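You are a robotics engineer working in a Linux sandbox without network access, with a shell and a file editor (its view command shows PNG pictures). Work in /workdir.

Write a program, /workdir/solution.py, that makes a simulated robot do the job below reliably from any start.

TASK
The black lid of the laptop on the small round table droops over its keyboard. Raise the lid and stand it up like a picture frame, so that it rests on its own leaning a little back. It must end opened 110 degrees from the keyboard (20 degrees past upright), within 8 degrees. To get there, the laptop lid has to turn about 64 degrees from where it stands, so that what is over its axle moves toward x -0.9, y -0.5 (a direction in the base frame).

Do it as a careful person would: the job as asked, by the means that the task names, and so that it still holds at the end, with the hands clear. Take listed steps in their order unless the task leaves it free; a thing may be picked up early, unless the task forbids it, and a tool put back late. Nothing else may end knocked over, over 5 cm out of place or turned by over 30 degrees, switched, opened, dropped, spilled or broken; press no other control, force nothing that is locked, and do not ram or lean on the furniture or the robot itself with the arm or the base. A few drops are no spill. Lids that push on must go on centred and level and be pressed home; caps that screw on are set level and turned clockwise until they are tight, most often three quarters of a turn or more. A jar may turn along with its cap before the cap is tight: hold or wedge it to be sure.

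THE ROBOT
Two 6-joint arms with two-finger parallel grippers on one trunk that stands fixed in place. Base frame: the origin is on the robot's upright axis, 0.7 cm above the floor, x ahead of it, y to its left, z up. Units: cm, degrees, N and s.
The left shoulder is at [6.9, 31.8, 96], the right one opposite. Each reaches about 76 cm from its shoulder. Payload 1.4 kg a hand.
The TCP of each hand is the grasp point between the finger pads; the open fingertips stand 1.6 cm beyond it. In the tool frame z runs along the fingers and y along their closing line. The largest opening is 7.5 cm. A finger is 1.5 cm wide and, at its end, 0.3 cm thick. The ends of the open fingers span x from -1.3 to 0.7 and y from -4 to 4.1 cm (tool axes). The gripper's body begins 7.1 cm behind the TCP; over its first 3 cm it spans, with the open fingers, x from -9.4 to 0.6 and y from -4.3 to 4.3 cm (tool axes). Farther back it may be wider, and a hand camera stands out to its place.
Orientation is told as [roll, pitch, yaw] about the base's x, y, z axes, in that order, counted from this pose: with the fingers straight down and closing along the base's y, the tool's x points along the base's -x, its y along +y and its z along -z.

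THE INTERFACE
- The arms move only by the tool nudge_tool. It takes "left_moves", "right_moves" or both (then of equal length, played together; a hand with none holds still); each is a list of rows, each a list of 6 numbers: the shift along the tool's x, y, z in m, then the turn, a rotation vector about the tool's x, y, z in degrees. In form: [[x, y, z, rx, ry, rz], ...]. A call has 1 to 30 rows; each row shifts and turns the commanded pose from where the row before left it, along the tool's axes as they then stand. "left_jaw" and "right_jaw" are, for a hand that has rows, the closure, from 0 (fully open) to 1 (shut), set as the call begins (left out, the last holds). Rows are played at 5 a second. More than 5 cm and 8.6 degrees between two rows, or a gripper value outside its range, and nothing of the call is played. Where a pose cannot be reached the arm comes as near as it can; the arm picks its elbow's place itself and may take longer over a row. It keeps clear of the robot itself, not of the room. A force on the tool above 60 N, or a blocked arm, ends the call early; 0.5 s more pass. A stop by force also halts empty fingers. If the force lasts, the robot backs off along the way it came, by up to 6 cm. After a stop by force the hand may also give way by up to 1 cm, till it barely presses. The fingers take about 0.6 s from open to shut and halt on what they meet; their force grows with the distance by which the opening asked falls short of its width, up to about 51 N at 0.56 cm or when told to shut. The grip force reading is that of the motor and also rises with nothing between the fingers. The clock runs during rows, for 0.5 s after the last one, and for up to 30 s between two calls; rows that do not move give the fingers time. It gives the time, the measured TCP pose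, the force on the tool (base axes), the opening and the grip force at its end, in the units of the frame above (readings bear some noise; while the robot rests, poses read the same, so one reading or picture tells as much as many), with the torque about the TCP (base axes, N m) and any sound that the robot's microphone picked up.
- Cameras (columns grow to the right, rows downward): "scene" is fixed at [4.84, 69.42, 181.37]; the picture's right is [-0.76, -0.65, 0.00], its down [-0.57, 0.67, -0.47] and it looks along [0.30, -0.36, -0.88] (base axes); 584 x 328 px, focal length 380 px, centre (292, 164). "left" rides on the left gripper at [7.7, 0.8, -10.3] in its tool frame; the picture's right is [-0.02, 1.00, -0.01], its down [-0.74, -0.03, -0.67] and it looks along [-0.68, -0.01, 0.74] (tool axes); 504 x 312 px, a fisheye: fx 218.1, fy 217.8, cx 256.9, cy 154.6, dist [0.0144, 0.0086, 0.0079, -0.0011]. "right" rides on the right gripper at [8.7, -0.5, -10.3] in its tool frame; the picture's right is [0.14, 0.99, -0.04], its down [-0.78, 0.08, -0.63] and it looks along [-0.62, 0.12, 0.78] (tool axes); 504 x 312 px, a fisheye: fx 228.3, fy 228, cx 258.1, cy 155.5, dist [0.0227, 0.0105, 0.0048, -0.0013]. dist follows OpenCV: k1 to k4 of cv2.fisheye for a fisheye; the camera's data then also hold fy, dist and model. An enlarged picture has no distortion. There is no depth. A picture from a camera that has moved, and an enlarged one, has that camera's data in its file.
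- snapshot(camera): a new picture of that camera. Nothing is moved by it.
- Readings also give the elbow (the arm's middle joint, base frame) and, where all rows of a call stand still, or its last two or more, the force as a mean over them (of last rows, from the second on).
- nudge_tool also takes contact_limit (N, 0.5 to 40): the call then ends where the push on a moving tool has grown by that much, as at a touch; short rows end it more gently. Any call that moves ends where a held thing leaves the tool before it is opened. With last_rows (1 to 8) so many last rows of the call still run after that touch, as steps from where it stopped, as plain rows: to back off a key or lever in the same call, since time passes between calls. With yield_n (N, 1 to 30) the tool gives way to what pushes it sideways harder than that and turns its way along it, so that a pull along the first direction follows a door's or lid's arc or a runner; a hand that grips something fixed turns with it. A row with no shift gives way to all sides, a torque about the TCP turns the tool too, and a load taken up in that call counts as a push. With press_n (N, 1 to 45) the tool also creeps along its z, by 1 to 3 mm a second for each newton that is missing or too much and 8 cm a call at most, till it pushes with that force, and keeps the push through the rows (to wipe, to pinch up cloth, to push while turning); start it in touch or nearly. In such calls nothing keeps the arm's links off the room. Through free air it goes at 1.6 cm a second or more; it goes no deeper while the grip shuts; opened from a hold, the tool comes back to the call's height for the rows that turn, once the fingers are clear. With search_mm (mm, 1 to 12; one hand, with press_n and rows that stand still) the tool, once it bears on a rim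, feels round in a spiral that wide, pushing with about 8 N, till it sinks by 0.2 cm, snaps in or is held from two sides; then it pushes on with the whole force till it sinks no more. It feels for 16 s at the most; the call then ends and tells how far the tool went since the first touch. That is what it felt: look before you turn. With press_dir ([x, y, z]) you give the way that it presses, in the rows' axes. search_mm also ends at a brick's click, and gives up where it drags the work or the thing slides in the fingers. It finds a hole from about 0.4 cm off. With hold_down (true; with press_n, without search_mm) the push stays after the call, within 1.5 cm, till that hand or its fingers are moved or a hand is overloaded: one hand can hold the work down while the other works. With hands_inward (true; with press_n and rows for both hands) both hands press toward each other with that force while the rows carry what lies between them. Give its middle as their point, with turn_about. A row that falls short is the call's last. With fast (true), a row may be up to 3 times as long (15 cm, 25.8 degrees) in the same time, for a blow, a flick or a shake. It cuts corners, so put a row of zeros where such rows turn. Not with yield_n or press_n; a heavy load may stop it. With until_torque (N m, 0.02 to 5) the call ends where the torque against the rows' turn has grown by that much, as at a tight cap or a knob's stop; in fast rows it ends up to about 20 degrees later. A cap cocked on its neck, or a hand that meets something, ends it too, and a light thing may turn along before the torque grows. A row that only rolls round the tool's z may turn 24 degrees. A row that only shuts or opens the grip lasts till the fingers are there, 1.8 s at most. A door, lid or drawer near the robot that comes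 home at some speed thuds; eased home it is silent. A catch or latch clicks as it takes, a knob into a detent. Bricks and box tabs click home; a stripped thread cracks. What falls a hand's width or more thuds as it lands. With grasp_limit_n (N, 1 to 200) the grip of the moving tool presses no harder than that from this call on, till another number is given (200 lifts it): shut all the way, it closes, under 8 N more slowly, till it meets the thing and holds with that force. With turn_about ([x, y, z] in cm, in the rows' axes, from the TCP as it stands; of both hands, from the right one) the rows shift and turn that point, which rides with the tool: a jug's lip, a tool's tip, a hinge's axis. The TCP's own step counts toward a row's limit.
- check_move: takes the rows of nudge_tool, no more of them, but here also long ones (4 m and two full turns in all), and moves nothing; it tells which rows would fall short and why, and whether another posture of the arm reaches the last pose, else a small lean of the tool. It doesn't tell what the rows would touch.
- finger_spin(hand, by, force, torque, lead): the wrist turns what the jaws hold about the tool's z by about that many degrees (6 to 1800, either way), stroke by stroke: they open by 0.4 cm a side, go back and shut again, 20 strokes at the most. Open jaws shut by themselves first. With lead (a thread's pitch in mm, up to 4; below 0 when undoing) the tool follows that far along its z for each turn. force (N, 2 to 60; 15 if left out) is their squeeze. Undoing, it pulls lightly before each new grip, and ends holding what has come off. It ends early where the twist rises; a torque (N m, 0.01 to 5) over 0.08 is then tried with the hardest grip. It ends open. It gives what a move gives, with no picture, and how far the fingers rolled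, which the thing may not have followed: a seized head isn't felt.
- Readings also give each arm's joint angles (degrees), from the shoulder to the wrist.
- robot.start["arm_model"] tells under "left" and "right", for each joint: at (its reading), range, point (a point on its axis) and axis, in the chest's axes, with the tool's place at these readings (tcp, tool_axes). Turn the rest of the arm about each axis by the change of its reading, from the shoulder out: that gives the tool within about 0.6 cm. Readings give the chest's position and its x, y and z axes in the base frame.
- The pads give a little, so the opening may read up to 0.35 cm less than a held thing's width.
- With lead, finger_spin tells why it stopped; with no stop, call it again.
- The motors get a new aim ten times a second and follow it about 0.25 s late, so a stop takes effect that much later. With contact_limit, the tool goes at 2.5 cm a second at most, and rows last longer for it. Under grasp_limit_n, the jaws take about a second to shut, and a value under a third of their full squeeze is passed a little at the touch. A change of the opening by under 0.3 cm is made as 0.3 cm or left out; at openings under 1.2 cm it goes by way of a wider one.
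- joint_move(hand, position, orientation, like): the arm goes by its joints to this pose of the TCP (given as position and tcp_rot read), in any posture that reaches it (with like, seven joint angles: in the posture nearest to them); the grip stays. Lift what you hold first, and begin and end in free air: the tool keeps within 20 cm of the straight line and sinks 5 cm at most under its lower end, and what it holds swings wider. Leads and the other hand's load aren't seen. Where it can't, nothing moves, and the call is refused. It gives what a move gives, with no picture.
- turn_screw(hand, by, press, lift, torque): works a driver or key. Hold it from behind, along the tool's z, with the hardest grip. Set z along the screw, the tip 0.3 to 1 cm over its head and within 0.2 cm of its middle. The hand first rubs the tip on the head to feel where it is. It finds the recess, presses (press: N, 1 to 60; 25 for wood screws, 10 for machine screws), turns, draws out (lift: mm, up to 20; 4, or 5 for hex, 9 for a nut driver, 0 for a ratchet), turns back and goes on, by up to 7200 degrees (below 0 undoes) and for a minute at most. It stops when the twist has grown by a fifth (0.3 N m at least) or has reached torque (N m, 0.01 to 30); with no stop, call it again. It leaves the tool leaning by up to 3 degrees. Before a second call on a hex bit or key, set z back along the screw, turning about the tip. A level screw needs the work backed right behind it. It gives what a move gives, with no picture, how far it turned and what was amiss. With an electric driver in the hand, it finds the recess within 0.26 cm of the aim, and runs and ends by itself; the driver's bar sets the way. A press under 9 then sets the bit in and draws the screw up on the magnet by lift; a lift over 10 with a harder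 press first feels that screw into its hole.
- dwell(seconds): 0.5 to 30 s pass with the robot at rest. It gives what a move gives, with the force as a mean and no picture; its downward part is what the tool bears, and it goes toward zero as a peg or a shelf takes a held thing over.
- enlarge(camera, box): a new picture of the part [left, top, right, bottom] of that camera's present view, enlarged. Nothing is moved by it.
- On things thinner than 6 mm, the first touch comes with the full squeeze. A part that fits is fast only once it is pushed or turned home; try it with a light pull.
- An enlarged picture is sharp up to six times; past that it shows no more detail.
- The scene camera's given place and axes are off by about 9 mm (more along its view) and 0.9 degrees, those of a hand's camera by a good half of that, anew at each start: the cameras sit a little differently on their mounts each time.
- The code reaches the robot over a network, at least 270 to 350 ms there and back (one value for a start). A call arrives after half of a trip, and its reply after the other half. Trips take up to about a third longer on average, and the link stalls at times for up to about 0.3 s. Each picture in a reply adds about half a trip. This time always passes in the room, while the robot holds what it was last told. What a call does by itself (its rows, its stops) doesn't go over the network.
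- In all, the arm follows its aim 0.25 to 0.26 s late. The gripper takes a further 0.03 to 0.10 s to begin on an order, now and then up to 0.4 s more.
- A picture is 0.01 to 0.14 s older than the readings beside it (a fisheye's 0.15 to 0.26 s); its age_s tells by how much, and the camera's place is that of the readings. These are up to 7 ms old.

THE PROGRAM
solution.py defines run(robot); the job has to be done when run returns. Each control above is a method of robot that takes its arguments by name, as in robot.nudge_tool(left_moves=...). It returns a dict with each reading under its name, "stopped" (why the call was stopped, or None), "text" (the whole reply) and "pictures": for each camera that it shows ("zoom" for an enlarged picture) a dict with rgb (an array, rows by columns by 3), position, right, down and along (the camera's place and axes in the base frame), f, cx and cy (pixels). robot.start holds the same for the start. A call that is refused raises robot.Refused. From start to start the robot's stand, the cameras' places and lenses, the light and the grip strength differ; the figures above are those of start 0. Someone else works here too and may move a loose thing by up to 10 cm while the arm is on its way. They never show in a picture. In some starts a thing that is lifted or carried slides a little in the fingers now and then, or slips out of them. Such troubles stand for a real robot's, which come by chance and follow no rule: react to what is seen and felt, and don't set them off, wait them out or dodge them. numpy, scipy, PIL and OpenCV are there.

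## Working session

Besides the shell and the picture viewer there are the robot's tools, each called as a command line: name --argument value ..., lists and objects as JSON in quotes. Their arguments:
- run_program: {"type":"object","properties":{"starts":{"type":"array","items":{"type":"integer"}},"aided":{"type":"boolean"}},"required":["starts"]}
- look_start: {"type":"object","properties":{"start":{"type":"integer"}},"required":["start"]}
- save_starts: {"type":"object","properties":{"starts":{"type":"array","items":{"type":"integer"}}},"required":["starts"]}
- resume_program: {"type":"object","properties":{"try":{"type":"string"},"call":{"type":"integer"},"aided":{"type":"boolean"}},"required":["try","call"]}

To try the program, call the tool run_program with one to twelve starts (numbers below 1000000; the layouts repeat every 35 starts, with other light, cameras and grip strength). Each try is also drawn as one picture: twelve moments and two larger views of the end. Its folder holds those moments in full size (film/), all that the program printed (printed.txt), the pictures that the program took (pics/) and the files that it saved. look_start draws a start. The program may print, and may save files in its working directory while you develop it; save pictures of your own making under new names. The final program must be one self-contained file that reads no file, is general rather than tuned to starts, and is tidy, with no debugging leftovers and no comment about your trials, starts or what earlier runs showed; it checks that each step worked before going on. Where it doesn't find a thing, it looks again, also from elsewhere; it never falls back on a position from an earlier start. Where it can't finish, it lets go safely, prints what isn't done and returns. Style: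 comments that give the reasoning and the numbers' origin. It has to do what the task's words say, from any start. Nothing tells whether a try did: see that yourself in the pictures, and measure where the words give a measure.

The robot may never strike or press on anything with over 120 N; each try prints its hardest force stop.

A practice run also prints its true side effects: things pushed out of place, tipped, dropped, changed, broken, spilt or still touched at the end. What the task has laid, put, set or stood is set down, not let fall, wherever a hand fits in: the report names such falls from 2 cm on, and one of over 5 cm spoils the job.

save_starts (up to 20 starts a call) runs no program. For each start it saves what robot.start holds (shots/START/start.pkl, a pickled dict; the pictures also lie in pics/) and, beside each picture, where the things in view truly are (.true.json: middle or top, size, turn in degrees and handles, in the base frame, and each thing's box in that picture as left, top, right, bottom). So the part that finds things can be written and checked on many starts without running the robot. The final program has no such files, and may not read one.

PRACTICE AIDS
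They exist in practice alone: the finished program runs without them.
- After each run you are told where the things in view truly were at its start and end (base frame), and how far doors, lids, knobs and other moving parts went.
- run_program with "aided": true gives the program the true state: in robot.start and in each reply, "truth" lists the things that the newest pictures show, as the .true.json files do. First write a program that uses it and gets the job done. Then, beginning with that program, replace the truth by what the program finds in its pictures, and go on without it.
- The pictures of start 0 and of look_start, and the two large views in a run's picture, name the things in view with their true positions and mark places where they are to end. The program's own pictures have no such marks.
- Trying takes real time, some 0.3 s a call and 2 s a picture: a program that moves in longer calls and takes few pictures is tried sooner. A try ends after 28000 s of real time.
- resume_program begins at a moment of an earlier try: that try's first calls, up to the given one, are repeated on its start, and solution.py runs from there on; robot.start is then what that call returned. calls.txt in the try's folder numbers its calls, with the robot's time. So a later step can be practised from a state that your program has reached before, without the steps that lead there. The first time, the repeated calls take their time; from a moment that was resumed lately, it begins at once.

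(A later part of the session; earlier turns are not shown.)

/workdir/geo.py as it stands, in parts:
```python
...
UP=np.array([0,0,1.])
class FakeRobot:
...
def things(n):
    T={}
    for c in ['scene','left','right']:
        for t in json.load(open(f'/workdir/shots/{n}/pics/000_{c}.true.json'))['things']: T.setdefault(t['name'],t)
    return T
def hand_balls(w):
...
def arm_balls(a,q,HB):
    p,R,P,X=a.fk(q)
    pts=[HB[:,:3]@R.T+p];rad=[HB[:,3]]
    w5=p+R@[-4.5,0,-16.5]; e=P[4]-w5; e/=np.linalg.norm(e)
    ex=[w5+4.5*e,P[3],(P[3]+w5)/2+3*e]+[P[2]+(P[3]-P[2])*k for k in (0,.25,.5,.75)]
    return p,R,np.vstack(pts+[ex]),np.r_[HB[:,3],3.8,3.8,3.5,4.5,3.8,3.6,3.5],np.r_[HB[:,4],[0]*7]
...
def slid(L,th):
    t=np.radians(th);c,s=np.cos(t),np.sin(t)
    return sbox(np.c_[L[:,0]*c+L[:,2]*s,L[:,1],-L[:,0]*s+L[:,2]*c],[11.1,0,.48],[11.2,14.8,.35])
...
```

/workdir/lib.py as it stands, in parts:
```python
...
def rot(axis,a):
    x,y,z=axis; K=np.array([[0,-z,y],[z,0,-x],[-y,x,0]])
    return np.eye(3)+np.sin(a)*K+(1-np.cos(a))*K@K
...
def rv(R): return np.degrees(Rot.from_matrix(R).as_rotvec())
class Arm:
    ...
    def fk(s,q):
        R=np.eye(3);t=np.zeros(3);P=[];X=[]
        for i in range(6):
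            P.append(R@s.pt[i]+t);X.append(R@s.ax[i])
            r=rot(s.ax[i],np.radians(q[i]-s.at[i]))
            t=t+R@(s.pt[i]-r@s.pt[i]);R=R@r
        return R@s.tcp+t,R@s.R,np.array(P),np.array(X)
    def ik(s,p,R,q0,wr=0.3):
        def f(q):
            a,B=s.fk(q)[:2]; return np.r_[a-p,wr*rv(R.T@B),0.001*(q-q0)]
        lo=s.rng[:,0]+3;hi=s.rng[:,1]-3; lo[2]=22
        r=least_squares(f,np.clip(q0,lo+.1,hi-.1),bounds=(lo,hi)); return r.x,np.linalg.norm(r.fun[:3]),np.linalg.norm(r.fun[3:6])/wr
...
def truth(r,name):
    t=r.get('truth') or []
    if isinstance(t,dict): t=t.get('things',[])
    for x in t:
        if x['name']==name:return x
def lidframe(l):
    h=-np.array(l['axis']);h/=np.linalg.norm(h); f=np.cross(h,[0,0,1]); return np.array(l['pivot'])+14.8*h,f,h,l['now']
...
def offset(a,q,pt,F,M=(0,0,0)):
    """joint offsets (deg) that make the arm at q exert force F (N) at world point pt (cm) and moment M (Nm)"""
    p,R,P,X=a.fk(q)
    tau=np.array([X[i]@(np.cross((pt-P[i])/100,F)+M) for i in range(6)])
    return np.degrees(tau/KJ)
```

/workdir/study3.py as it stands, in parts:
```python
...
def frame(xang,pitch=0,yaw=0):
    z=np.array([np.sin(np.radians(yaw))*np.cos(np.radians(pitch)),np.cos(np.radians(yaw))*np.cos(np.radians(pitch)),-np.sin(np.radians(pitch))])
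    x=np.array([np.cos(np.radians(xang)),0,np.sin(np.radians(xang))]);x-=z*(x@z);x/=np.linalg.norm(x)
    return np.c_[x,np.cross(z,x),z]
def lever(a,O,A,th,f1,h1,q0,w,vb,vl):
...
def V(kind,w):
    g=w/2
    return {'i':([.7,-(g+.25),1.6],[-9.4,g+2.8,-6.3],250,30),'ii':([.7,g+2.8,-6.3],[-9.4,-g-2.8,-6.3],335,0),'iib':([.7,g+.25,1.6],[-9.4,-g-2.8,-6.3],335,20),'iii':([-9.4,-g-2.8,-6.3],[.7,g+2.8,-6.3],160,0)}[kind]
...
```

run_program --starts '[3]' --aided true

```text
start 3: the program ran to its end; ended at 42 s after 30 calls; force stops 0; side effects: none; picture: runs/011_start3/film.png
truly, at the start (base frame, cm): laptop lid middle [58.7, -4.1, 85.5], turned to 60.4 degrees (shut 0.0, open 130.0); parts carton middle [57.6, 28.2, 78.8], turned 101.0 degrees; parts box lid middle [56.1, 18.8, 78.7], turned 89.0 degrees; adapter lead middle [58.3, -26.2, 74.3]; small parts box middle [56.1, 18.8, 76.4], turned 89.0 degrees; laptop cable plug middle [58.2, -20.1, 74.8], turned 164.0 degrees; usb adapter middle [62.6, -29.4, 71.1], turned 6.0 degrees; small screwdriver middle [34.7, -2.1, 74.8], turned 104.0 degrees; small screwdriver middle [27.8, 4.3, 74.8], turned -59.0 degrees; water bottle middle [71.2, 16.3, 87.6], turned 93.0 degrees; usb cable middle [69.6, -17.1, 74.9]; bottle cap middle [71.2, 16.3, 102.5], turned 93.0 degrees; laptop middle [64.9, -5.9, 74.8], turned 164.0 degrees
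truly, at the end (base frame, cm): laptop lid middle [58.8, -4.2, 85.5], turned to 60.0 degrees (shut 0.0, open 130.0); usb cable middle [70.4, -17.2, 74.8]; laptop cable plug middle [58.2, -20.1, 74.8], turned 164.0 degrees; adapter lead middle [58.3, -26.2, 74.3]; laptop middle [64.9, -5.9, 74.8], turned 164.0 degrees; usb plug middle [81.2, -6.6, 74.5], turned 70.0 degrees; parts carton middle [57.6, 28.2, 78.8], turned 101.0 degrees; parts box lid middle [56.1, 18.8, 78.7], turned 89.0 degrees; small parts box middle [56.1, 18.8, 76.4], turned 89.0 degrees; small screwdriver middle [27.8, 4.3, 74.8], turned -59.0 degrees; water bottle middle [71.2, 16.3, 87.6], turned 93.0 degrees; small screwdriver middle [34.7, -2.1, 74.8], turned 104.0 degrees; bottle cap middle [71.2, 16.3, 102.5], turned 93.0 degrees
truly, parts that move: laptop lid turns from 0 (shut) to 130 (open) degrees: 60.4 at the start, 60 to 60.4 on the way, 60 at the end
[  1.96  71.24  47.29  34.17  48.84 -45.39]
5 0 tip [ 14.95 -12.67   0.72] F [-0.29 -0.81  6.6 ] [0. 0. 0.]
15 0 tip [ 14.84 -12.87   0.31] F [-0.83 -0.75 16.6 ] [0. 0. 0.]
15 2 tip [ 14.83 -12.61   0.23] F [-4.92 -6.16 18.3 ] None
15 4 tip [ 14.98 -12.12   0.23] F [-4.02 -7.88 20.1 ] None
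15 6 tip [ 15.6  -10.46   0.19] F [ 2.12 -5.32 21.  ] [0. 0. 0.]
15 8 tip [16.16 -8.73  0.24] F [-1.93 -7.19 19.8 ] None
15 10 tip [16.37 -7.08  0.31] F [-0.53 -8.46 20.1 ] [0. 0. 0.]
15 8 tip [16.33 -7.33  0.25] F [-2.45 -4.95 17.8 ] None
15 6 tip [16.22 -7.65  0.27] F [ 3.31 -0.32 15.9 ] [0. 0. 0.]
15 4 tip [16.36 -8.08  0.34] F [ 3.69  2.39 14.6 ] None
15 2 tip [16.17 -8.65  0.31] F [ 4.32  4.95 12.4 ] None
15 0 tip [ 15.8  -10.1    0.44] F [ 4.34  6.   12.7 ] [0. 0. 0.]
15 -2 tip [ 15.34 -11.8    0.35] F [ 2.25  5.31 12.9 ] None
0 0 tip [ 15.09 -12.13   0.91] F [-5.85 -1.75  1.6 ] [0. 0. 0.]
```

```bash
cd /workdir && cat > t.py <<'E'
from study3 import *
for s in [33,8,2]:
    rb=FakeRobot(s);T=things(s);O,f,h,th0=lidframe(T['laptop lid']);A=np.c_[f,h,UP];a=Arm(rb,'right')
    for kind in ['i','iib']:
      print(s,kind);q=None
      for th,w in [(50,3),(55,7.5),(65,7.5),(72,7.5)][2*(kind!='i'):]:
        vb,vl,xa,pi=V(kind,w)
        if q is None:
            R=A@frame(xa,pi,10);p=O+A@[14,-11,0]-R@vb
            q=min([a.ik(p,R,np.array([-5,75,45,j4,25,j6])) for j4 in(-30,30) for j6 in (-80,0,80)],key=lambda r:r[1]+.3*r[2])[0]
        q,i,c=lever(a,O,A,th,14.3,-10.5,q,w,np.array(vb),np.array(vl))
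        p,R=a.fk(q)[:2];t=np.radians(th);u=np.array([np.cos(t),0,np.sin(t)]);n=np.array([-np.sin(t),0,np.cos(t)])
        r2=((p+R@vl-O)@A)@u;N=270/r2;Fl=N*(n+(-.33 if kind=='i' else .33)*u)
        P=22 if kind=='i' else 26
        o=offset(a,q,p+R@vl,A@Fl)+offset(a,q,p+R@vb,A@[.25*P,0,-P])
        print('  ',th,q.round(0),'Fl',Fl.round(0),'off',o.round(0),'press only',offset(a,q,p+R@vb,A@[0,0,-20]).round(0))
E
python t.py
```

```text
33 i
   50 [  6.  84.  25.  28.  49. -19.] Fl [-15.   0.   6.] off [ 2.  7.  4. 11.  2. -6.] press only [ 0.  9.  5. 14.  8.  0.]
   55 [ 5. 84. 29. 20. 39. -0.] Fl [-14.   0.   4.] off [ 2.  8.  5. 10.  5. -7.] press only [ 0.  9.  5. 15.  9.  0.]
   65 [  4.  85.  25.  32.  36. -30.] Fl [-17.   0.   2.] off [ 2.  9.  5. 14.  5. -5.] press only [ 0.  9.  5. 14. 10.  3.]
   72 [  4.  82.  35.  25.  31. -43.] Fl [-21.   0.  -0.] off [ 3. 10.  7. 17.  7. -4.] press only [ 0.  9.  5. 15. 11.  4.]
33 iib
   65 [   4.   75.   55.   -1.   31. -110.] Fl [-13.   0.  12.] off [ 1.  7.  4. 13.  4. -0.] press only [ 0.  9.  6. 18.  9.  4.]
   72 [   5.   70.   71.  -21.   36. -110.] Fl [-16.   0.  12.] off [ 2.  7.  5. 17. -1.  1.] press only [ 0.  9.  6. 22.  6.  5.]
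8 i
   50 [ -6.  85.  25.  44.  29. -43.] Fl [-15.   0.   6.] off [ 1.  7.  4.  6. 10. -6.] press only [ 0.  8.  5.  8. 14.  0.]
   55 [ -7.  85.  25.  45.  26. -28.] Fl [-14.   0.   4.] off [ 1.  7.  4.  4. 12. -7.] press only [ 0.  8.  5.  7. 14.  0.]
   65 [ -5.  79.  34.  48.  31. -52.] Fl [-17.   0.   2.] off [ 2.  8.  5.  9. 11. -5.] press only [ 0.  8.  5.  9. 13.  3.]
   72 [ -6.  66.  66.  13.  29. -48.] Fl [-21.   0.  -0.] off [ 2.  9.  7. 16.  8. -4.] press only [ 0.  8.  5. 14. 12.  4.]
8 iib
   65 [  -6.   63.   81.  -15.   29. -110.] Fl [-13.   0.  12.] off [ 1.  6.  4. 13.  5. -0.] press only [ 0.  8.  5. 18.  9.  4.]
   72 [  -4.   60.   93.  -32.   38. -110.] Fl [-16.   0.  12.] off [ 2.  7.  5. 17. -2.  1.] press only [ 0.  8.  5. 22.  6.  5.]
2 i
   50 [  2.  70.  54.  35.  30. -50.] Fl [-15.   0.   6.] off [ 2.  6.  4.  5. 11. -6.] press only [ 0.  8.  4.  6. 14.  0.]
   55 [  1.  79.  34.  57.  25. -46.] Fl [-14.   0.   4.] off [ 2.  7.  4.  1. 15. -7.] press only [ 0.  8.  4.  4. 15.  1.]
   65 [  5.  73.  41.  58.  39. -64.] Fl [-17.   0.   2.] off [ 2.  8.  5.  7. 12. -5.] press only [ 0.  8.  4.  5. 12.  2.]
   72 [ 10.  75.  31.  69.  56. -74.] Fl [-21.   0.  -0.] off [ 3.  9.  6. 12.  6. -4.] press only [0. 8. 4. 5. 6. 2.]
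2 iib
   65 [   3.   55.   99.  -27.   34. -108.] Fl [-13.   0.  12.] off [ 1.  6.  4. 14.  4. -0.] press only [ 0.  8.  5. 19.  8.  4.]
   72 [   5.   55.  107.  -42.   41. -110.] Fl [-17.   0.  12.] off [ 2.  6.  5. 18. -2.  1.] press only [ 0.  8.  5. 23.  6.  5.]
```

```bash
cd /workdir && cat > lever.py <<'E'
from study3 import *
def un(th):
    t=np.radians(th);return np.array([np.cos(t),0,np.sin(t)]),np.array([-np.sin(t),0,np.cos(t)])
def VV(w): return np.array([.7,-(w/2+.25),1.6]),np.array([-9.4,w/2+2.8,-6.3])
def lev(a,O,A,th,f1,h1,q0,w,camz=2.8,reg=.02):
    HB=hand_balls(w);vb,vl=VV(w);u,n=un(th)
    nl=np.r_[np.linalg.norm(HB[:,:3]-vl,axis=1),[99]*7];cl=np.minimum(1.2,0.1*nl-.2)
    def f(q,info=False):
        p,R,B,rad,fin=arm_balls(a,q,HB);L=(B-O)@A;Rl=A.T@R
        tip=(p+R@vb-O)@A;c=(p+R@vl-O)@A;cam=(p+R@[9,0,-11.8]-O)@A
        dl=(slid(L,th)-rad)
        if info: return f"b{tip.round(1)} r2 {c@u:.1f} n{c@n:.1f} ch{c[1]:.1f} cam{cam.round(1)} z{Rl[:,2]} lid{(dl-cl).min():.1f} q{q.round(0)}"
        return np.r_[1.5*(tip[0]-f1),10*tip[2],1*(tip[1]-h1),3*(c@n-0.1),3*max(0,-11.8-c[1]),3*max(0,c@u-19),3*np.maximum(0,cl-dl),3*max(0,camz-cam[2]),reg*(q-q0),3*(Rl[:,2]-[.2,.8,-.56])]
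    lo=a.rng[:,0]+8;hi=a.rng[:,1]-8;lo[2]=25;hi[3]-=12
    r=least_squares(f,np.clip(q0,lo+.1,hi-.1),bounds=(lo,hi));return r.x,f(r.x,True),r.cost
def seed(a,O,A):
    R=A@frame(250,35,10);p=O+A@[14,-11,0]-R@VV(0)[0]
    return a.ik(p,R,np.array([-5,75,45,30,25,-30]))[0]
if __name__=='__main__':
  for s in [33,10,8,2]:
    rb=FakeRobot(s);T=things(s);O,f,h,th0=lidframe(T['laptop lid']);A=np.c_[f,h,UP];a=Arm(rb,'right')
    q=seed(a,O,A);print(s)
    for th,w in [(41,0),(46,0),(52,2.5),(58,5),(64,7.5),(70,7.5),(76,7.5)]:
        q,i,c=lev(a,O,A,th,14.3,-10.5,q,w);print('  ',th,i,round(c,1))
E
python lever.py
```

```text
33
   41 b[ 14.1 -12.8  -0. ] r2 19.3 n0.6 ch-11.8 cam[  3.9 -24.5   2.6] z[ 0.41  0.64 -0.65] lid-0.3 q[  6.  83.  25.  31.  60. -16.] 5.3
   46 b[ 14.1 -12.8   0. ] r2 18.5 n-0.3 ch-11.5 cam[  5.1 -25.6   2.4] z[ 0.38  0.66 -0.64] lid-0.4 q[  6.  83.  25.  32.  58. -24.] 5.6
   52 b[ 13.4 -12.6   0. ] r2 17.6 n-0.3 ch-10.7 cam[  4.2 -25.2   2.4] z[ 0.31  0.72 -0.63] lid-0.2 q[  6.  83.  25.  34.  53. -23.] 4.9
   58 b[ 14.1 -11.7   0. ] r2 17.0 n-0.5 ch-8.8 cam[  4.1 -24.    2.4] z[ 0.29  0.73 -0.61] lid-0.5 q[  7.  83.  25.  33.  52. -23.] 5.1
   64 b[ 15.  -11.7   0. ] r2 15.2 n0.0 ch-7.4 cam[  5.1 -24.3   2.5] z[ 0.27  0.72 -0.64] lid-0.3 q[  8.  82.  25.  36.  53. -32.] 2.2
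   70 b[ 14.4 -11.    0. ] r2 13.6 n0.1 ch-7.1 cam[  6.  -24.6   2.7] z[ 0.22  0.71 -0.66] lid-0.1 q[  9.  82.  25.  39.  53. -42.] 0.3
   76 b[ 14.3 -10.5   0. ] r2 11.9 n0.1 ch-7.3 cam[  7.5 -25.    2.8] z[ 0.19  0.7  -0.69] lid0.2 q[ 10.  81.  26.  41.  53. -53.] 0.1
10
   41 b[ 13.  -10.8  -0. ] r2 19.5 n0.4 ch-11.1 cam[  1.2 -20.8   2.8] z[ 0.45  0.62 -0.64] lid-0.6 q[11. 79. 36. 21. 62. -1.] 5.8
   46 b[ 14.1 -12.8   0. ] r2 18.5 n-0.3 ch-11.4 cam[  4.7 -25.3   2.4] z[ 0.4   0.65 -0.64] lid-0.5 q[  9.  84.  25.  30.  58. -23.] 6.0
   52 b[ 13.5 -12.9   0. ] r2 17.3 n-0.1 ch-10.8 cam[  4.3 -25.6   2.4] z[ 0.32  0.71 -0.63] lid-0.3 q[  9.  84.  25.  34.  53. -26.] 5.1
   58 b[ 13.6 -12.1   0. ] r2 16.5 n0.0 ch-9.1 cam[  4.  -24.6   2.5] z[ 0.28  0.73 -0.62] lid-0.5 q[ 10.  83.  25.  35.  51. -27.] 4.3
   64 b[ 15.  -11.9   0. ] r2 15.2 n0.0 ch-7.5 cam[  4.9 -24.4   2.5] z[ 0.28  0.72 -0.64] lid-0.3 q[ 11.  83.  25.  35.  53. -33.] 2.6
   70 b[ 14.4 -11.1   0. ] r2 13.5 n0.1 ch-7.0 cam[  5.8 -24.6   2.7] z[ 0.24  0.71 -0.67] lid-0.1 q[ 12.  83.  25.  38.  53. -43.] 0.4
   76 b[ 14.3 -10.5   0. ] r2 11.8 n0.1 ch-7.2 cam[  7.3 -24.9   2.8] z[ 0.2   0.7  -0.69] lid-0.0 q[ 13.  83.  25.  41.  53. -53.] 0.1
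8
   41 b[ 13.7 -12.   -0. ] r2 19.4 n0.5 ch-11.4 cam[  5.7 -25.3   2.7] z[ 0.27  0.72 -0.64] lid-0.2 q[ -4.  70.  50.  27.  50. -27.] 3.7
   46 b[ 14.1 -12.8   0. ] r2 18.3 n-0.1 ch-11.7 cam[  9.  -27.5   2.5] z[ 0.18  0.74 -0.65] lid-0.3 q[ -5.  76.  36.  42.  46. -46.] 3.8
   52 b[ 14.4 -10.8   0. ] r2 17.4 n-0.4 ch-9.3 cam[  9.1 -25.5   2.6] z[ 0.12  0.76 -0.64] lid-0.4 q[ -3.  81.  25.  49.  45. -47.] 2.5
   58 b[ 14.2 -10.5   0. ] r2 16.6 n-0.1 ch-8.7 cam[  8.3 -25.1   2.8] z[ 0.07  0.77 -0.63] lid-0.2 q[ -3.  81.  25.  52.  43. -48.] 0.4
   64 b[ 14.5 -10.5  -0. ] r2 16.4 n0.1 ch-8.7 cam[  7.8 -25.1   2.8] z[ 0.03  0.79 -0.62] lid-0.1 q[ -3.  81.  25.  55.  41. -50.] 0.2
   70 b[ 14.3 -10.5   0. ] r2 14.4 n0.1 ch-8.9 cam[  9.  -25.6   2.8] z[ 0.03  0.76 -0.65] lid0.2 q[ -2.  75.  37.  50.  43. -60.] 0.2
   76 b[ 14.3 -10.5   0. ] r2 12.4 n0.1 ch-9.3 cam[ 10.  -25.9   2.8] z[ 0.05  0.73 -0.68] lid0.2 q[ -1.  69.  49.  42.  46. -68.] 0.3
2
   41 b[ 13.7 -11.9  -0. ] r2 19.5 n0.4 ch-11.4 cam[  5.4 -25.    2.7] z[ 0.28  0.71 -0.64] lid-0.1 q[  5.  56.  81.   6.  55. -17.] 3.5
   46 b[ 14.  -12.8   0. ] r2 18.3 n-0.1 ch-11.8 cam[  9.7 -27.7   2.5] z[ 0.14  0.75 -0.65] lid-0.2 q[  3.  59.  71.  20.  48. -41.] 3.7
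   52 b[ 14.3 -10.5   0. ] r2 17.2 n-0.1 ch-9.3 cam[ 11.2 -25.8   2.8] z[ 0.01  0.76 -0.65] lid-0.2 q[  5.  65.  58.  34.  45. -49.] 0.7
   58 b[ 14.3 -10.5   0. ] r2 16.5 n0.0 ch-9.3 cam[ 10.  -25.7   2.8] z[-0.02  0.77 -0.64] lid-0.1 q[  5.  63.  61.  33.  43. -48.] 0.3
   64 b[ 14.4 -10.5  -0. ] r2 16.5 n0.1 ch-9.0 cam[  8.1 -25.3   2.8] z[ 0.    0.79 -0.61] lid-0.0 q[  6.  60.  68.  27.  42. -42.] 0.2
   70 b[ 14.3 -10.5   0. ] r2 14.2 n0.1 ch-8.2 cam[  7.9 -25.2   2.8] z[ 0.09  0.75 -0.66] lid0.2 q[  8.  55.  79.  16.  49. -45.] 0.2
   76 b[ 14.3 -10.5   0. ] r2 12.1 n0.1 ch-8.1 cam[  8.4 -25.4   2.8] z[ 0.14  0.72 -0.68] lid0.2 q[  9.  52.  86.  11.  53. -51.] 0.1
```

```bash
cd /workdir && cat > lever.py <<'E'
from study3 import *
def un(th):
    t=np.radians(th);return np.array([np.cos(t),0,np.sin(t)]),np.array([-np.sin(t),0,np.cos(t)])
def VV(w): return np.array([.7,-(w/2+.25),1.6]),np.array([-9.4,w/2+2.8,-6.3])
def lidangle(L):
    """smallest lid angle that clears the points L (laptop frame) lying within the lid's width"""
    r=np.hypot(L[:,0],L[:,2]);a=np.degrees(np.arctan2(L[:,2],L[:,0])-0.13/r)
    return a
def lev(a,O,A,th,f1,h1,q0,w,camz=2.5,reg=.02):
    HB=hand_balls(w);vb,vl=VV(w);u,n=un(th)
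    hand=np.r_[HB[:,3]==0,[False]*7]
    def f(q,info=False):
        p,R,B,rad,fin=arm_balls(a,q,HB);L=(B-O)@A;Rl=A.T@R
        tip=(p+R@vb-O)@A;cam=(p+R@[9,0,-11.8]-O)@A
        e=L[hand]@n;k=e.argmax();c=L[hand][k]
        dl=(slid(L,th)-rad)[~hand]
        if info: return f"b{tip.round(1)} v{HB[k,:3]} r2 {c@u:.1f} n{c@n:.1f} ch{c[1]:.1f} cam{cam.round(1)} z{Rl[:,2]} lid{dl.min():.1f} q{q.round(0)}"
        hl=(p+R@vl-O)@A
        return np.r_[1.5*(tip[0]-f1),10*tip[2],1*(tip[1]-h1),3*(np.log(np.exp(8*e).sum())/8-0.15),3*max(0,-11.8-hl[1]),3*max(0,hl@u-19),3*np.maximum(0,1.2-dl),3*max(0,camz-cam[2]),reg*(q-q0),5*(Rl[:,2]-[.15,.79,-.6])]
    lo=a.rng[:,0]+8;hi=a.rng[:,1]-8;lo[2]=25;hi[3]-=12
    r=least_squares(f,np.clip(q0,lo+.1,hi-.1),bounds=(lo,hi));return r.x,f(r.x,True),r.cost
def seed(a,O,A):
    R=A@frame(250,35,10);p=O+A@[14,-11,0]-R@VV(0)[0]
    return a.ik(p,R,np.array([-5,75,45,30,25,-30]))[0]
if __name__=='__main__':
  for s in [33,8]:
    rb=FakeRobot(s);T=things(s);O,f,h,th0=lidframe(T['laptop lid']);A=np.c_[f,h,UP];a=Arm(rb,'right')
    q=seed(a,O,A);print(s)
    for th,w in [(41,0),(46,0),(52,2.5),(58,5),(64,7.5),(70,7.5),(76,7.5)]:
        q,i,c=lev(a,O,A,th,14.3,-11,q,w);print('  ',th,i,round(c,1))
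E
python lever.py
cat > solution.py <<'E'
import sys; sys.path.insert(0,'/workdir')
from lever import *
def run(robot):
    a=Arm(robot,'right');a.report=lambda:None
    l=truth(robot.start,'laptop lid')
    O,f,h,th0=lidframe(l);A=np.c_[f,h,UP]
    q,i,c=lev(a,O,A,th0-5,14.5,-11,seed(a,O,A),0);print(i,c)
    p,R=a.fk(q)[:2]
    qs=[a.ik(p+A@d,R,q)[0] for d in ([-2,-14,3],[0,-7,1.3],[0,0,1.])]
    qm=a.q.copy();qm[3]=0;qm[0]=-15
    a.go([qm,qs[0]],jaw=1.0)
    a.go(qs[1:],ds=1.5)
    def show(tag,w):
        r=a.last;qr=np.array(r['right_joint angles'])[J];pp,RR=a.fk(qr)[:2];vb,vl=VV(r['right_width'])
        L=(hand_balls(r['right_width'])[:-6,:3]@RR.T+pp-O)@A
        l=truth(robot.snapshot(camera='right'),'laptop lid') or truth(robot.snapshot(camera='scene'),'laptop lid');O1,f1,h1,th=lidframe(l)
        print(tag,'w',r['right_width'],'tip',((pp+RR@vb-O)@A).round(1),'est %.1f true %.1f'%(lidangle(L).max(),th),((O1-O)@A).round(1),'yaw %.1f'%np.degrees(f1@h),'dq',(qr-q).round(0),'F',(np.array(r['right_contact_force'])@A).round(0))
    vb,vl=VV(0)
    qc=q+offset(a,q,p+R@vb,A@[0,0,-20]);a.go([qc,qc],ds=1.5,da=4);show('press',0)
    for th in np.linspace(th0+2,76,6):
        w=min(7.5,7.5*(th-th0)/(min(th0+20,72)-th0))
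        q,i,c=lev(a,O,A,th,14.5,-11,q,w);p,R=a.fk(q)[:2];vb,vl=VV(w);u,n=un(th)
        r2=((p+R@vl-O)@A)@u;Fl=200/r2*(n-.2*u)
        qc=q+offset(a,q,p+R@vl,A@Fl)+offset(a,q,p+R@vb,A@[3,0,-22])
        a.go([qc,qc,qc],jaw=1-w/7.5,ds=1,da=3);show('%.0f'%th,w)
    robot.snapshot(camera='scene')
E
```

```text
33
   41 b[13.4 -9.1 -0.1] v[ 0.6  4.3 -9.3] r2 10.5 n1.8 ch-14.1 cam[  1.5 -19.3   1.8] z[ 0.4   0.74 -0.53] lid0.9 q[ 6. 86. 25. 21. 53. 11.] 30.8
   46 b[ 13.7 -10.8  -0.1] v[-9.4  4.3 -9.3] r2 20.2 n1.0 ch-13.1 cam[  2.4 -21.6   2.1] z[ 0.41  0.69 -0.59] lid1.0 q[ 6. 85. 25. 26. 56. -1.] 12.3
   52 b[ 14.3 -11.7  -0. ] v[ 0.6  4.3 -9.3] r2 10.3 n0.3 ch-15.7 cam[  3.2 -22.7   2.3] z[ 0.38  0.71 -0.6 ] lid1.1 q[ 6. 84. 25. 28. 55. -9.] 1.7
   58 b[ 14.  -11.1   0. ] v[ 0.6  4.3 -9.3] r2 10.3 n0.1 ch-15.2 cam[  2.8 -22.2   2.5] z[ 0.32  0.75 -0.57] lid1.2 q[  7.  83.  25.  29.  51. -10.] 0.5
   64 b[ 14.3 -11.    0. ] v[ 0.7   6.55 -6.3 ] r2 8.3 n0.2 ch-12.0 cam[  3.3 -22.7   2.5] z[ 0.26  0.77 -0.58] lid1.4 q[  7.  83.  25.  32.  49. -18.] 0.2
   70 b[ 14.2 -11.    0. ] v[-9.4   6.55 -6.3 ] r2 13.9 n0.1 ch-7.5 cam[  5.9 -24.7   2.5] z[ 0.21  0.73 -0.65] lid1.3 q[  9.  82.  25.  39.  51. -42.] 0.2
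   76 b[ 14.3 -11.    0. ] v[-9.4   6.55 -6.3 ] r2 12.0 n0.1 ch-8.4 cam[  7.8 -25.7   2.5] z[ 0.17  0.72 -0.67] lid2.3 q[  9.  82.  25.  43.  51. -55.] 0.2
8
   41 b[12.5 -9.8 -0.1] v[-9.4  4.3 -9.3] r2 21.0 n1.2 ch-13.7 cam[  4.4 -23.2   2.1] z[ 0.15  0.82 -0.55] lid1.4 q[ -5.  85.  25.  42.  39. -14.] 22.6
   46 b[ 13.3 -11.1  -0.1] v[-9.4  4.3 -9.3] r2 20.5 n0.8 ch-13.1 cam[  6.1 -24.9   2.4] z[ 0.16  0.78 -0.61] lid1.2 q[ -5.  83.  25.  45.  43. -26.] 7.8
   52 b[ 14.3 -11.    0. ] v[-9.4  4.3 -9.3] r2 19.9 n0.1 ch-12.2 cam[  7.3 -25.    2.5] z[ 0.14  0.78 -0.61] lid1.3 q[ -4.  81.  27.  45.  43. -35.] 0.0
   58 b[ 14.3 -11.    0. ] v[-9.4  4.3 -9.3] r2 18.5 n0.1 ch-11.8 cam[  7.6 -25.3   2.5] z[ 0.11  0.78 -0.62] lid1.5 q[ -3.  75.  38.  42.  43. -45.] 0.1
   64 b[ 14.3 -11.    0. ] v[-9.4   6.55 -6.3 ] r2 16.4 n0.1 ch-8.6 cam[  6.3 -24.9   2.7] z[ 0.1   0.78 -0.61] lid2.1 q[ -3.  71.  47.  38.  42. -42.] 0.1
   70 b[ 14.3 -11.    0. ] v[-9.4   6.55 -6.3 ] r2 14.2 n0.1 ch-8.6 cam[  7.4 -25.5   2.5] z[ 0.12  0.76 -0.64] lid2.4 q[ -2.  66.  55.  33.  45. -52.] 0.1
   76 b[ 14.3 -11.    0. ] v[-9.4   6.55 -6.3 ] r2 12.2 n0.1 ch-9.0 cam[  8.6 -26.    2.5] z[ 0.13  0.73 -0.67] lid2.8 q[ -1.  64.  61.  30.  48. -62.] 0.1
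```

run_program --starts '[8,3]' --aided true

```text
start 8: the program ran to its end; ended at 28 s after 17 calls; force stops 0; side effects: laptop was pushed out of place; laptop is still touched; laptop lid is still touched; picture: runs/012_start8/film.png
truly, at the start (base frame, cm): laptop lid middle [62.9, -11.0, 85.1], turned to 50.5 degrees (shut 0.0, open 130.0); laptop cable plug middle [60.7, -26.5, 75.5], turned 164.0 degrees; adapter lead middle [60.8, -32.6, 75.0]; small screwdriver middle [39.6, -6.1, 75.4], turned 140.0 degrees; parts carton middle [62.7, 21.1, 79.6], turned 75.0 degrees; parts box lid middle [60.1, 11.9, 79.4], turned 77.0 degrees; small parts box middle [60.1, 11.9, 77.1], turned 77.0 degrees; small screwdriver middle [34.8, 1.3, 75.4], turned -67.0 degrees; laptop middle [67.5, -12.3, 75.5], turned 164.0 degrees; water bottle middle [75.0, 11.0, 88.3], turned 54.0 degrees; usb cable middle [77.4, -24.0, 74.4]; bottle cap middle [75.0, 11.0, 103.1], turned 54.0 degrees
truly, at the end (base frame, cm): laptop lid middle [57.0, -8.6, 85.2], turned to 51.1 degrees (shut 0.0, open 130.0); laptop cable plug middle [52.0, -23.4, 75.5], turned 153.0 degrees; laptop middle [61.3, -10.8, 75.5], turned 153.0 degrees; usb cable middle [73.0, -25.5, 74.7]; adapter lead middle [51.3, -29.6, 75.9]; usb plug middle [84.4, -9.1, 75.1], turned 108.0 degrees; parts carton middle [62.7, 21.1, 79.6], turned 75.0 degrees; small screwdriver middle [39.6, -6.1, 75.4], turned 140.0 degrees; parts box lid middle [60.1, 11.9, 79.4], turned 77.0 degrees; small parts box middle [60.1, 11.9, 77.1], turned 77.0 degrees; small screwdriver middle [34.8, 1.3, 75.4], turned -67.0 degrees; water bottle middle [75.0, 11.0, 88.3], turned 54.0 degrees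; bottle cap middle [75.0, 11.0, 103.1], turned 54.0 degrees
truly, parts that move: laptop lid turns from 0 (shut) to 130 (open) degrees: 50.5 at the start, 50.4 to 51.1 on the way, 51.1 at the end
b[ 13.4 -11.1  -0.1] v[-9.4  4.3 -9.3] r2 20.6 n0.9 ch-13.2 cam[  6.1 -24.9   2.4] z[ 0.17  0.78 -0.61] lid1.2 q[ -5.  83.  25.  45.  43. -26.] 9.562340662931097
press w 0.0 tip [ 13.7 -11.6  -0.2] est 47.3 true 50.4 [0. 0. 0.] yaw -0.0 dq [-0. -1.  3. -2.  1.  0.] F [-2. -1. 21.]
52 w 0.78 tip [ 14.6 -10.5  -0.1] est 53.0 true 50.5 [0. 0. 0.] yaw -0.0 dq [ 0. -0.  1. -2. -1. -3.] F [-1. -0. 16.]
57 w 2.48 tip [ 15.4 -11.   -0.3] est 55.9 true 50.5 [-0.6  0.2  0. ] yaw -1.3 dq [-0.  0.  0. -2.  1. -2.] F [ 6.  0. 14.]
62 w 4.29 tip [ 14.1 -10.8  -0.4] est 62.0 true 50.6 [-2.1  0.7  0. ] yaw -4.2 dq [ 0.  1. -1.  1. -1. -1.] F [10.  1. 16.]
67 w 5.99 tip [ 13.3 -10.7  -0.5] est 68.9 true 50.7 [-3.9  1.2  0. ] yaw -6.7 dq [ 0.  0.  0.  2. -2. -1.] F [11. -1. 19.]
71 w 7.4 tip [ 13.7 -11.2  -0.6] est 72.6 true 51.0 [-4.4  1.4  0. ] yaw -8.0 dq [-0.  0.  0.  1. -1. -1.] F [12. -2. 19.]
76 w 7.4 tip [ 11.5 -10.2  -0.7] est 82.9 true 51.1 [-6.2  2.   0. ] yaw -10.5 dq [ 0.  0.  0.  6. -4.  1.] F [14.  0. 23.]

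start 3: the program ran to its end; ended at 27 s after 17 calls; force stops 0; side effects: laptop is still touched; laptop lid is still touched; picture: runs/012_start3/film.png
truly, at the start (base frame, cm): laptop lid middle [58.7, -4.1, 85.5], turned to 60.4 degrees (shut 0.0, open 130.0); parts carton middle [57.6, 28.2, 78.8], turned 101.0 degrees; parts box lid middle [56.1, 18.8, 78.7], turned 89.0 degrees; adapter lead middle [58.3, -26.2, 74.3]; small parts box middle [56.1, 18.8, 76.4], turned 89.0 degrees; laptop cable plug middle [58.2, -20.1, 74.8], turned 164.0 degrees; usb adapter middle [62.6, -29.4, 71.1], turned 6.0 degrees; small screwdriver middle [34.7, -2.1, 74.8], turned 104.0 degrees; small screwdriver middle [27.8, 4.3, 74.8], turned -59.0 degrees; water bottle middle [71.2, 16.3, 87.6], turned 93.0 degrees; usb cable middle [69.6, -17.1, 74.9]; bottle cap middle [71.2, 16.3, 102.5], turned 93.0 degrees; laptop middle [64.9, -5.9, 74.8], turned 164.0 degrees
truly, at the end (base frame, cm): laptop lid middle [54.7, -2.9, 85.6], turned to 61.8 degrees (shut 0.0, open 130.0); laptop cable plug middle [53.5, -18.8, 74.8], turned 161.0 degrees; usb cable middle [68.7, -18.2, 74.7]; laptop middle [61.0, -5.1, 74.8], turned 161.0 degrees; adapter lead middle [53.3, -25.1, 74.7]; parts carton middle [57.6, 28.2, 78.8], turned 101.0 degrees; parts box lid middle [56.1, 18.8, 78.7], turned 89.0 degrees; usb plug middle [81.0, -6.6, 74.4], turned 67.0 degrees; small parts box middle [56.1, 18.8, 76.4], turned 89.0 degrees; small screwdriver middle [34.7, -2.1, 74.8], turned 104.0 degrees; small screwdriver middle [27.8, 4.3, 74.8], turned -59.0 degrees; water bottle middle [71.2, 16.3, 87.6], turned 93.0 degrees; bottle cap middle [71.2, 16.3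, 102.5], turned 93.0 degrees
truly, parts that move: laptop lid turns from 0 (shut) to 130 (open) degrees: 60.4 at the start, 60.4 to 61.8 on the way, 61.8 at the end
b[ 14.5 -11.    0. ] v[-9.4  4.3 -9.3] r2 18.0 n0.1 ch-11.7 cam[ 10.7 -26.1   2.5] z[ 0.15  0.74 -0.65] lid1.2 q[  4.  68.  56.  26.  50. -45.] 0.15606834107086343
press w 0.0 tip [ 14.6 -11.4  -0.3] est 54.4 true 60.4 [0. 0. 0.] yaw -0.0 dq [-0.  0. -0.  0.  1.  0.] F [ 3.  1. 19.]
62 w 1.29 tip [12.4 -9.9 -0.1] est 66.3 true 60.4 [-0.5 -0.1  0. ] yaw -0.6 dq [ 1. -0.  0.  2. -4.  1.] F [ 9.  2. 19.]
65 w 3.04 tip [12.3 -9.8 -0. ] est 69.6 true 60.6 [-1. -0.  0.] yaw -1.6 dq [ 1. -0.  1.  2. -4.  1.] F [10.  1. 20.]
68 w 4.65 tip [ 11.3 -10.   -0.3] est 73.4 true 60.8 [-2.2  0.1  0. ] yaw -2.4 dq [ 0.  0. -0.  5. -6.  2.] F [11.  1. 22.]
71 w 6.47 tip [ 11.8 -10.4  -0.4] est 77.0 true 61.5 [-2.9  0.2  0. ] yaw -2.4 dq [ 0. -0.  0.  5. -5.  0.] F [ 9. -1. 21.]
73 w 7.38 tip [ 12.2 -10.6  -0.5] est 78.7 true 61.7 [-3.1  0.3  0. ] yaw -2.9 dq [-0.  0.  0.  4. -4. -1.] F [11. -2. 22.]
76 w 7.38 tip [ 11.2 -10.4  -0.8] est 83.0 true 61.8 [-3.9  0.4  0. ] yaw -3.4 dq [ 0.  0.  0.  6. -5.  2.] F [ 7. -2. 23.]
```

```bash
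cd /workdir && cat >> lib.py <<'E'
def both(robot,goals,jaws={},ds=2.,da=4.,hold=0,**kw):
    """goals: {arm: q}; straight in joint space, played together"""
    n=1
    while True:
        P={a:[a.fk(a.q+(q-a.q)*k/n)[:2] for k in range(n+1)] for a,q in goals.items()}
        if all(np.linalg.norm(x[0]-y[0])<=ds and np.linalg.norm(rv(x[1].T@y[1]))<=da for ps in P.values() for x,y in zip(ps,ps[1:])):break
        n+=1
    rows={}
    for a,ps in P.items():
        p,R=a.cp,a.cR;rr=[]
        for p1,R1 in ps[1:]:
            rr.append([float(v) for v in (*(R.T@(p1-p)/100),*rv(R.T@R1))]);p,R=p1,R1
        rows[a]=rr+[[0.]*6]*hold;a.cp,a.cR,a.q=p,R,goals[a]
    for i in range(0,n+hold,30):
        r=robot.nudge_tool(**{a.side+'_moves':rr[i:i+30] for a,rr in rows.items()},**{a.side+'_jaw':v for a,v in jaws.items()},**kw)
        for a in goals:a.last=r
        if r['stopped']: print('STOPPED',r['stopped']);raise SystemExit
    return r
def meas(a,r): return np.array(r[a.side+'_joint angles'])[J]
E
cat >> lever.py <<'E'
def aim(yaw,pitch,roll):
    """tool axes in the laptop frame: yaw from +f toward +h, pitch down, roll 0 = camera below"""
    z=np.array([np.cos(np.radians(yaw))*np.cos(np.radians(pitch)),np.sin(np.radians(yaw))*np.cos(np.radians(pitch)),-np.sin(np.radians(pitch))])
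    x=-UP-z*(-UP@z);x/=np.linalg.norm(x);x=rot(z,np.radians(roll))@x
    return np.c_[x,np.cross(z,x),z]
E
cat > t.py <<'E'
from lever import *
for s in [8,31,33,2,26]:
    rb=FakeRobot(s);T=things(s);O,f,h,th0=lidframe(T['laptop lid']);A=np.c_[f,h,UP];b=Arm(rb,'left')
    for roll in (90,-90):
      for pi in (33,40):
        R=A@aim(-15,pi,roll);p=O+A@[-.3,-6,-1]-R@[0,0,1.6]
        q,e,er=b.ik(p,R,np.array([-30,70,50,0,90,roll]));print(s,roll,pi,q.round(0),round(e,1),round(er,1),((p+R@[9,0,-11.8]-O)@A).round(1),offset(b,q,p,A@[10,0,-3]).round(0))
E
python t.py
```

```text
8 90 33 [ 16.  91.  47.  85.   5. 115.] 16.3 91.1 [-8.8  5.6  6.3] [-2. -0. -1. -1. -8.  4.]
8 90 40 [ 16.  90.  49.  85.   5. 115.] 16.8 93.5 [-7.9  5.4  7.6] [-2. -0. -1. -1. -8.  4.]
8 -90 33 [ 41.  66.  83. -25.  98.  96.] 0.0 0.0 [-13.5 -11.8   6.3] [-2.  0. -1. -3.  5.  1.]
8 -90 40 [ 41.  65.  76. -11.  98.  96.] 0.0 0.0 [-12.5 -12.    7.6] [-2.  0. -1. -5.  5.  1.]
31 90 33 [ 14.  92.  47.  85.   5. 115.] 15.6 87.8 [-8.8  5.6  6.3] [-2. -0. -1. -2. -8.  4.]
31 90 40 [ 14.  91.  49.  85.   5. 115.] 16.1 90.3 [-7.9  5.4  7.6] [-2. -0. -1. -1. -8.  4.]
31 -90 33 [ 39.  66.  86. -28.  95.  93.] 0.0 0.0 [-13.5 -11.8   6.3] [-2. -0. -1. -3.  5.  1.]
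31 -90 40 [ 39.  65.  80. -15.  95.  94.] 0.0 0.0 [-12.5 -12.    7.6] [-2. -0. -1. -5.  5.  1.]
33 90 33 [  7.  89.  53.  85.   5. 115.] 14.6 87.6 [-8.8  5.6  6.3] [-2. -0. -1. -2. -9.  4.]
33 90 40 [  7.  88.  55.  85.   5. 115.] 15.1 90.0 [-7.9  5.4  7.6] [-2. -0. -1. -1. -9.  4.]
33 -90 33 [ 33.  61.  95. -32.  97.  95.] 0.0 0.0 [-13.5 -11.8   6.3] [-2. -0. -1. -3.  5.  1.]
33 -90 40 [ 33.  59.  89. -18.  96.  95.] 0.0 0.0 [-12.5 -12.    7.6] [-2. -0. -1. -5.  5.  1.]
2 90 33 [ 11.  85.  67.  85.   5. 115.] 12.5 82.5 [-8.8  5.6  6.3] [ -2.  -0.  -1.  -2. -10.   3.]
2 90 40 [ 10.  84.  69.  85.   5. 115.] 13.0 84.7 [-7.9  5.4  7.6] [ -2.  -0.  -1.  -2. -11.   3.]
2 -90 33 [ 39.  54. 113. -44.  98.  95.] 0.0 0.0 [-13.5 -11.8   6.3] [-2. -0. -2. -3.  5.  1.]
2 -90 40 [ 39.  51. 109. -30.  97.  96.] 0.0 0.0 [-12.5 -12.    7.6] [-2. -0. -2. -5.  5.  1.]
26 90 33 [  3.  83.  73.  85.   5. 115.] 12.2 81.7 [-8.8  5.6  6.3] [ -2.  -1.  -1.  -2. -11.   2.]
26 90 40 [  3.  82.  74.  85.   5. 115.] 12.6 83.9 [-7.9  5.4  7.6] [ -2.  -0.  -1.  -2. -12.   3.]
26 -90 33 [ 34.  52. 120. -48. 100.  96.] 0.0 0.0 [-13.5 -11.8   6.3] [-2. -0. -2. -3.  5.  1.]
26 -90 40 [ 34.  48. 116. -34.  99.  97.] 0.0 0.0 [-12.5 -12.    7.6] [-2. -0. -2. -5.  5.  1.]
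```

```bash
cd /workdir && cat > solution.py <<'E'
import sys; sys.path.insert(0,'/workdir')
from lever import *
def run(robot):
    a=Arm(robot,'right');b=Arm(robot,'left')
    l=truth(robot.start,'laptop lid')
    O,f,h,th0=lidframe(l);A=np.c_[f,h,UP]
    q,i,c=lev(a,O,A,th0-5,14.5,-11,seed(a,O,A),0)
    p,R=a.fk(q)[:2]
    qs=[a.ik(p+A@d,R,q)[0] for d in ([-2,-14,3],[0,-7,1.3],[0,0,1.])]
    Rb=A@aim(-15,35,-90);tb=np.array([0,0,1.6]);sb=np.array([35,60,90,-30,97,95.])
    pb=lambda d:b.ik(O+A@d-Rb@tb,Rb,sb)[0]
    qm=a.q.copy();qm[3]=0;qm[0]=-15
    qn=b.q.copy();qn[2]+=15;qn[1]-=15;qn[3]=10
    both(robot,{a:qm,b:qn},{a:1.,b:1.},3,6)
    both(robot,{a:qs[0],b:pb([-5,-6,9])},{},3,6)
    both(robot,{a:qs[1],b:pb([-2,-6,2])})
    both(robot,{a:qs[2],b:pb([-1.5,-6,-1])})
    qb=pb([0,-6,-1.3]);tipb=O+A@[0,-6,-1.3]
    def show(tag,r):
        qr=meas(a,r);pp,RR=a.fk(qr)[:2];vb,vl=VV(r['right_width']);pl,Rl=b.fk(meas(b,r))[:2]
        L=(hand_balls(r['right_width'])[:-6,:3]@RR.T+pp-O)@A
        l=truth(robot.snapshot(camera='right'),'laptop lid') or truth(robot.snapshot(camera='scene'),'laptop lid');O1,f1,h1,th=lidframe(l)
        print(tag,'w',r['right_width'],'tip',((pp+RR@vb-O)@A).round(1),'est %.1f true %.1f'%(lidangle(L).max(),th),((O1-O)@A).round(1)[:2],'yaw %.1f'%np.degrees(f1@h),'dq',(qr-q).round(0),'F',(np.array(r['right_contact_force'])@A).round(0),'L',((pl+Rl@tb-O)@A).round(1),(np.array(r['left_contact_force'])@A).round(0))
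    vb,vl=VV(0)
    qc=q+offset(a,q,p+R@vb,A@[0,0,-20]);r=both(robot,{a:qc,b:qb+offset(b,qb,tipb,A@[3,0,-4])},{},1.5,4,1);show('press',r)
    for th in np.linspace(th0+2,76,6):
        w=min(7.5,7.5*(th-th0)/(min(th0+20,72)-th0))
        q,i,c=lev(a,O,A,th,14.5,-11,q,w);p,R=a.fk(q)[:2];vb,vl=VV(w);u,n=un(th)
        r2=((p+R@vl-O)@A)@u;Fl=220/r2*(n-.2*u)
        qc=q+offset(a,q,p+R@vl,A@Fl)+offset(a,q,p+R@vb,A@[3,0,-22])
        r=both(robot,{a:qc,b:qb+offset(b,qb,tipb,A@[11,0,-4])},{a:1-w/7.5},1,3,2);show('%.0f'%th,r)
E
```

```text
(no output)
```

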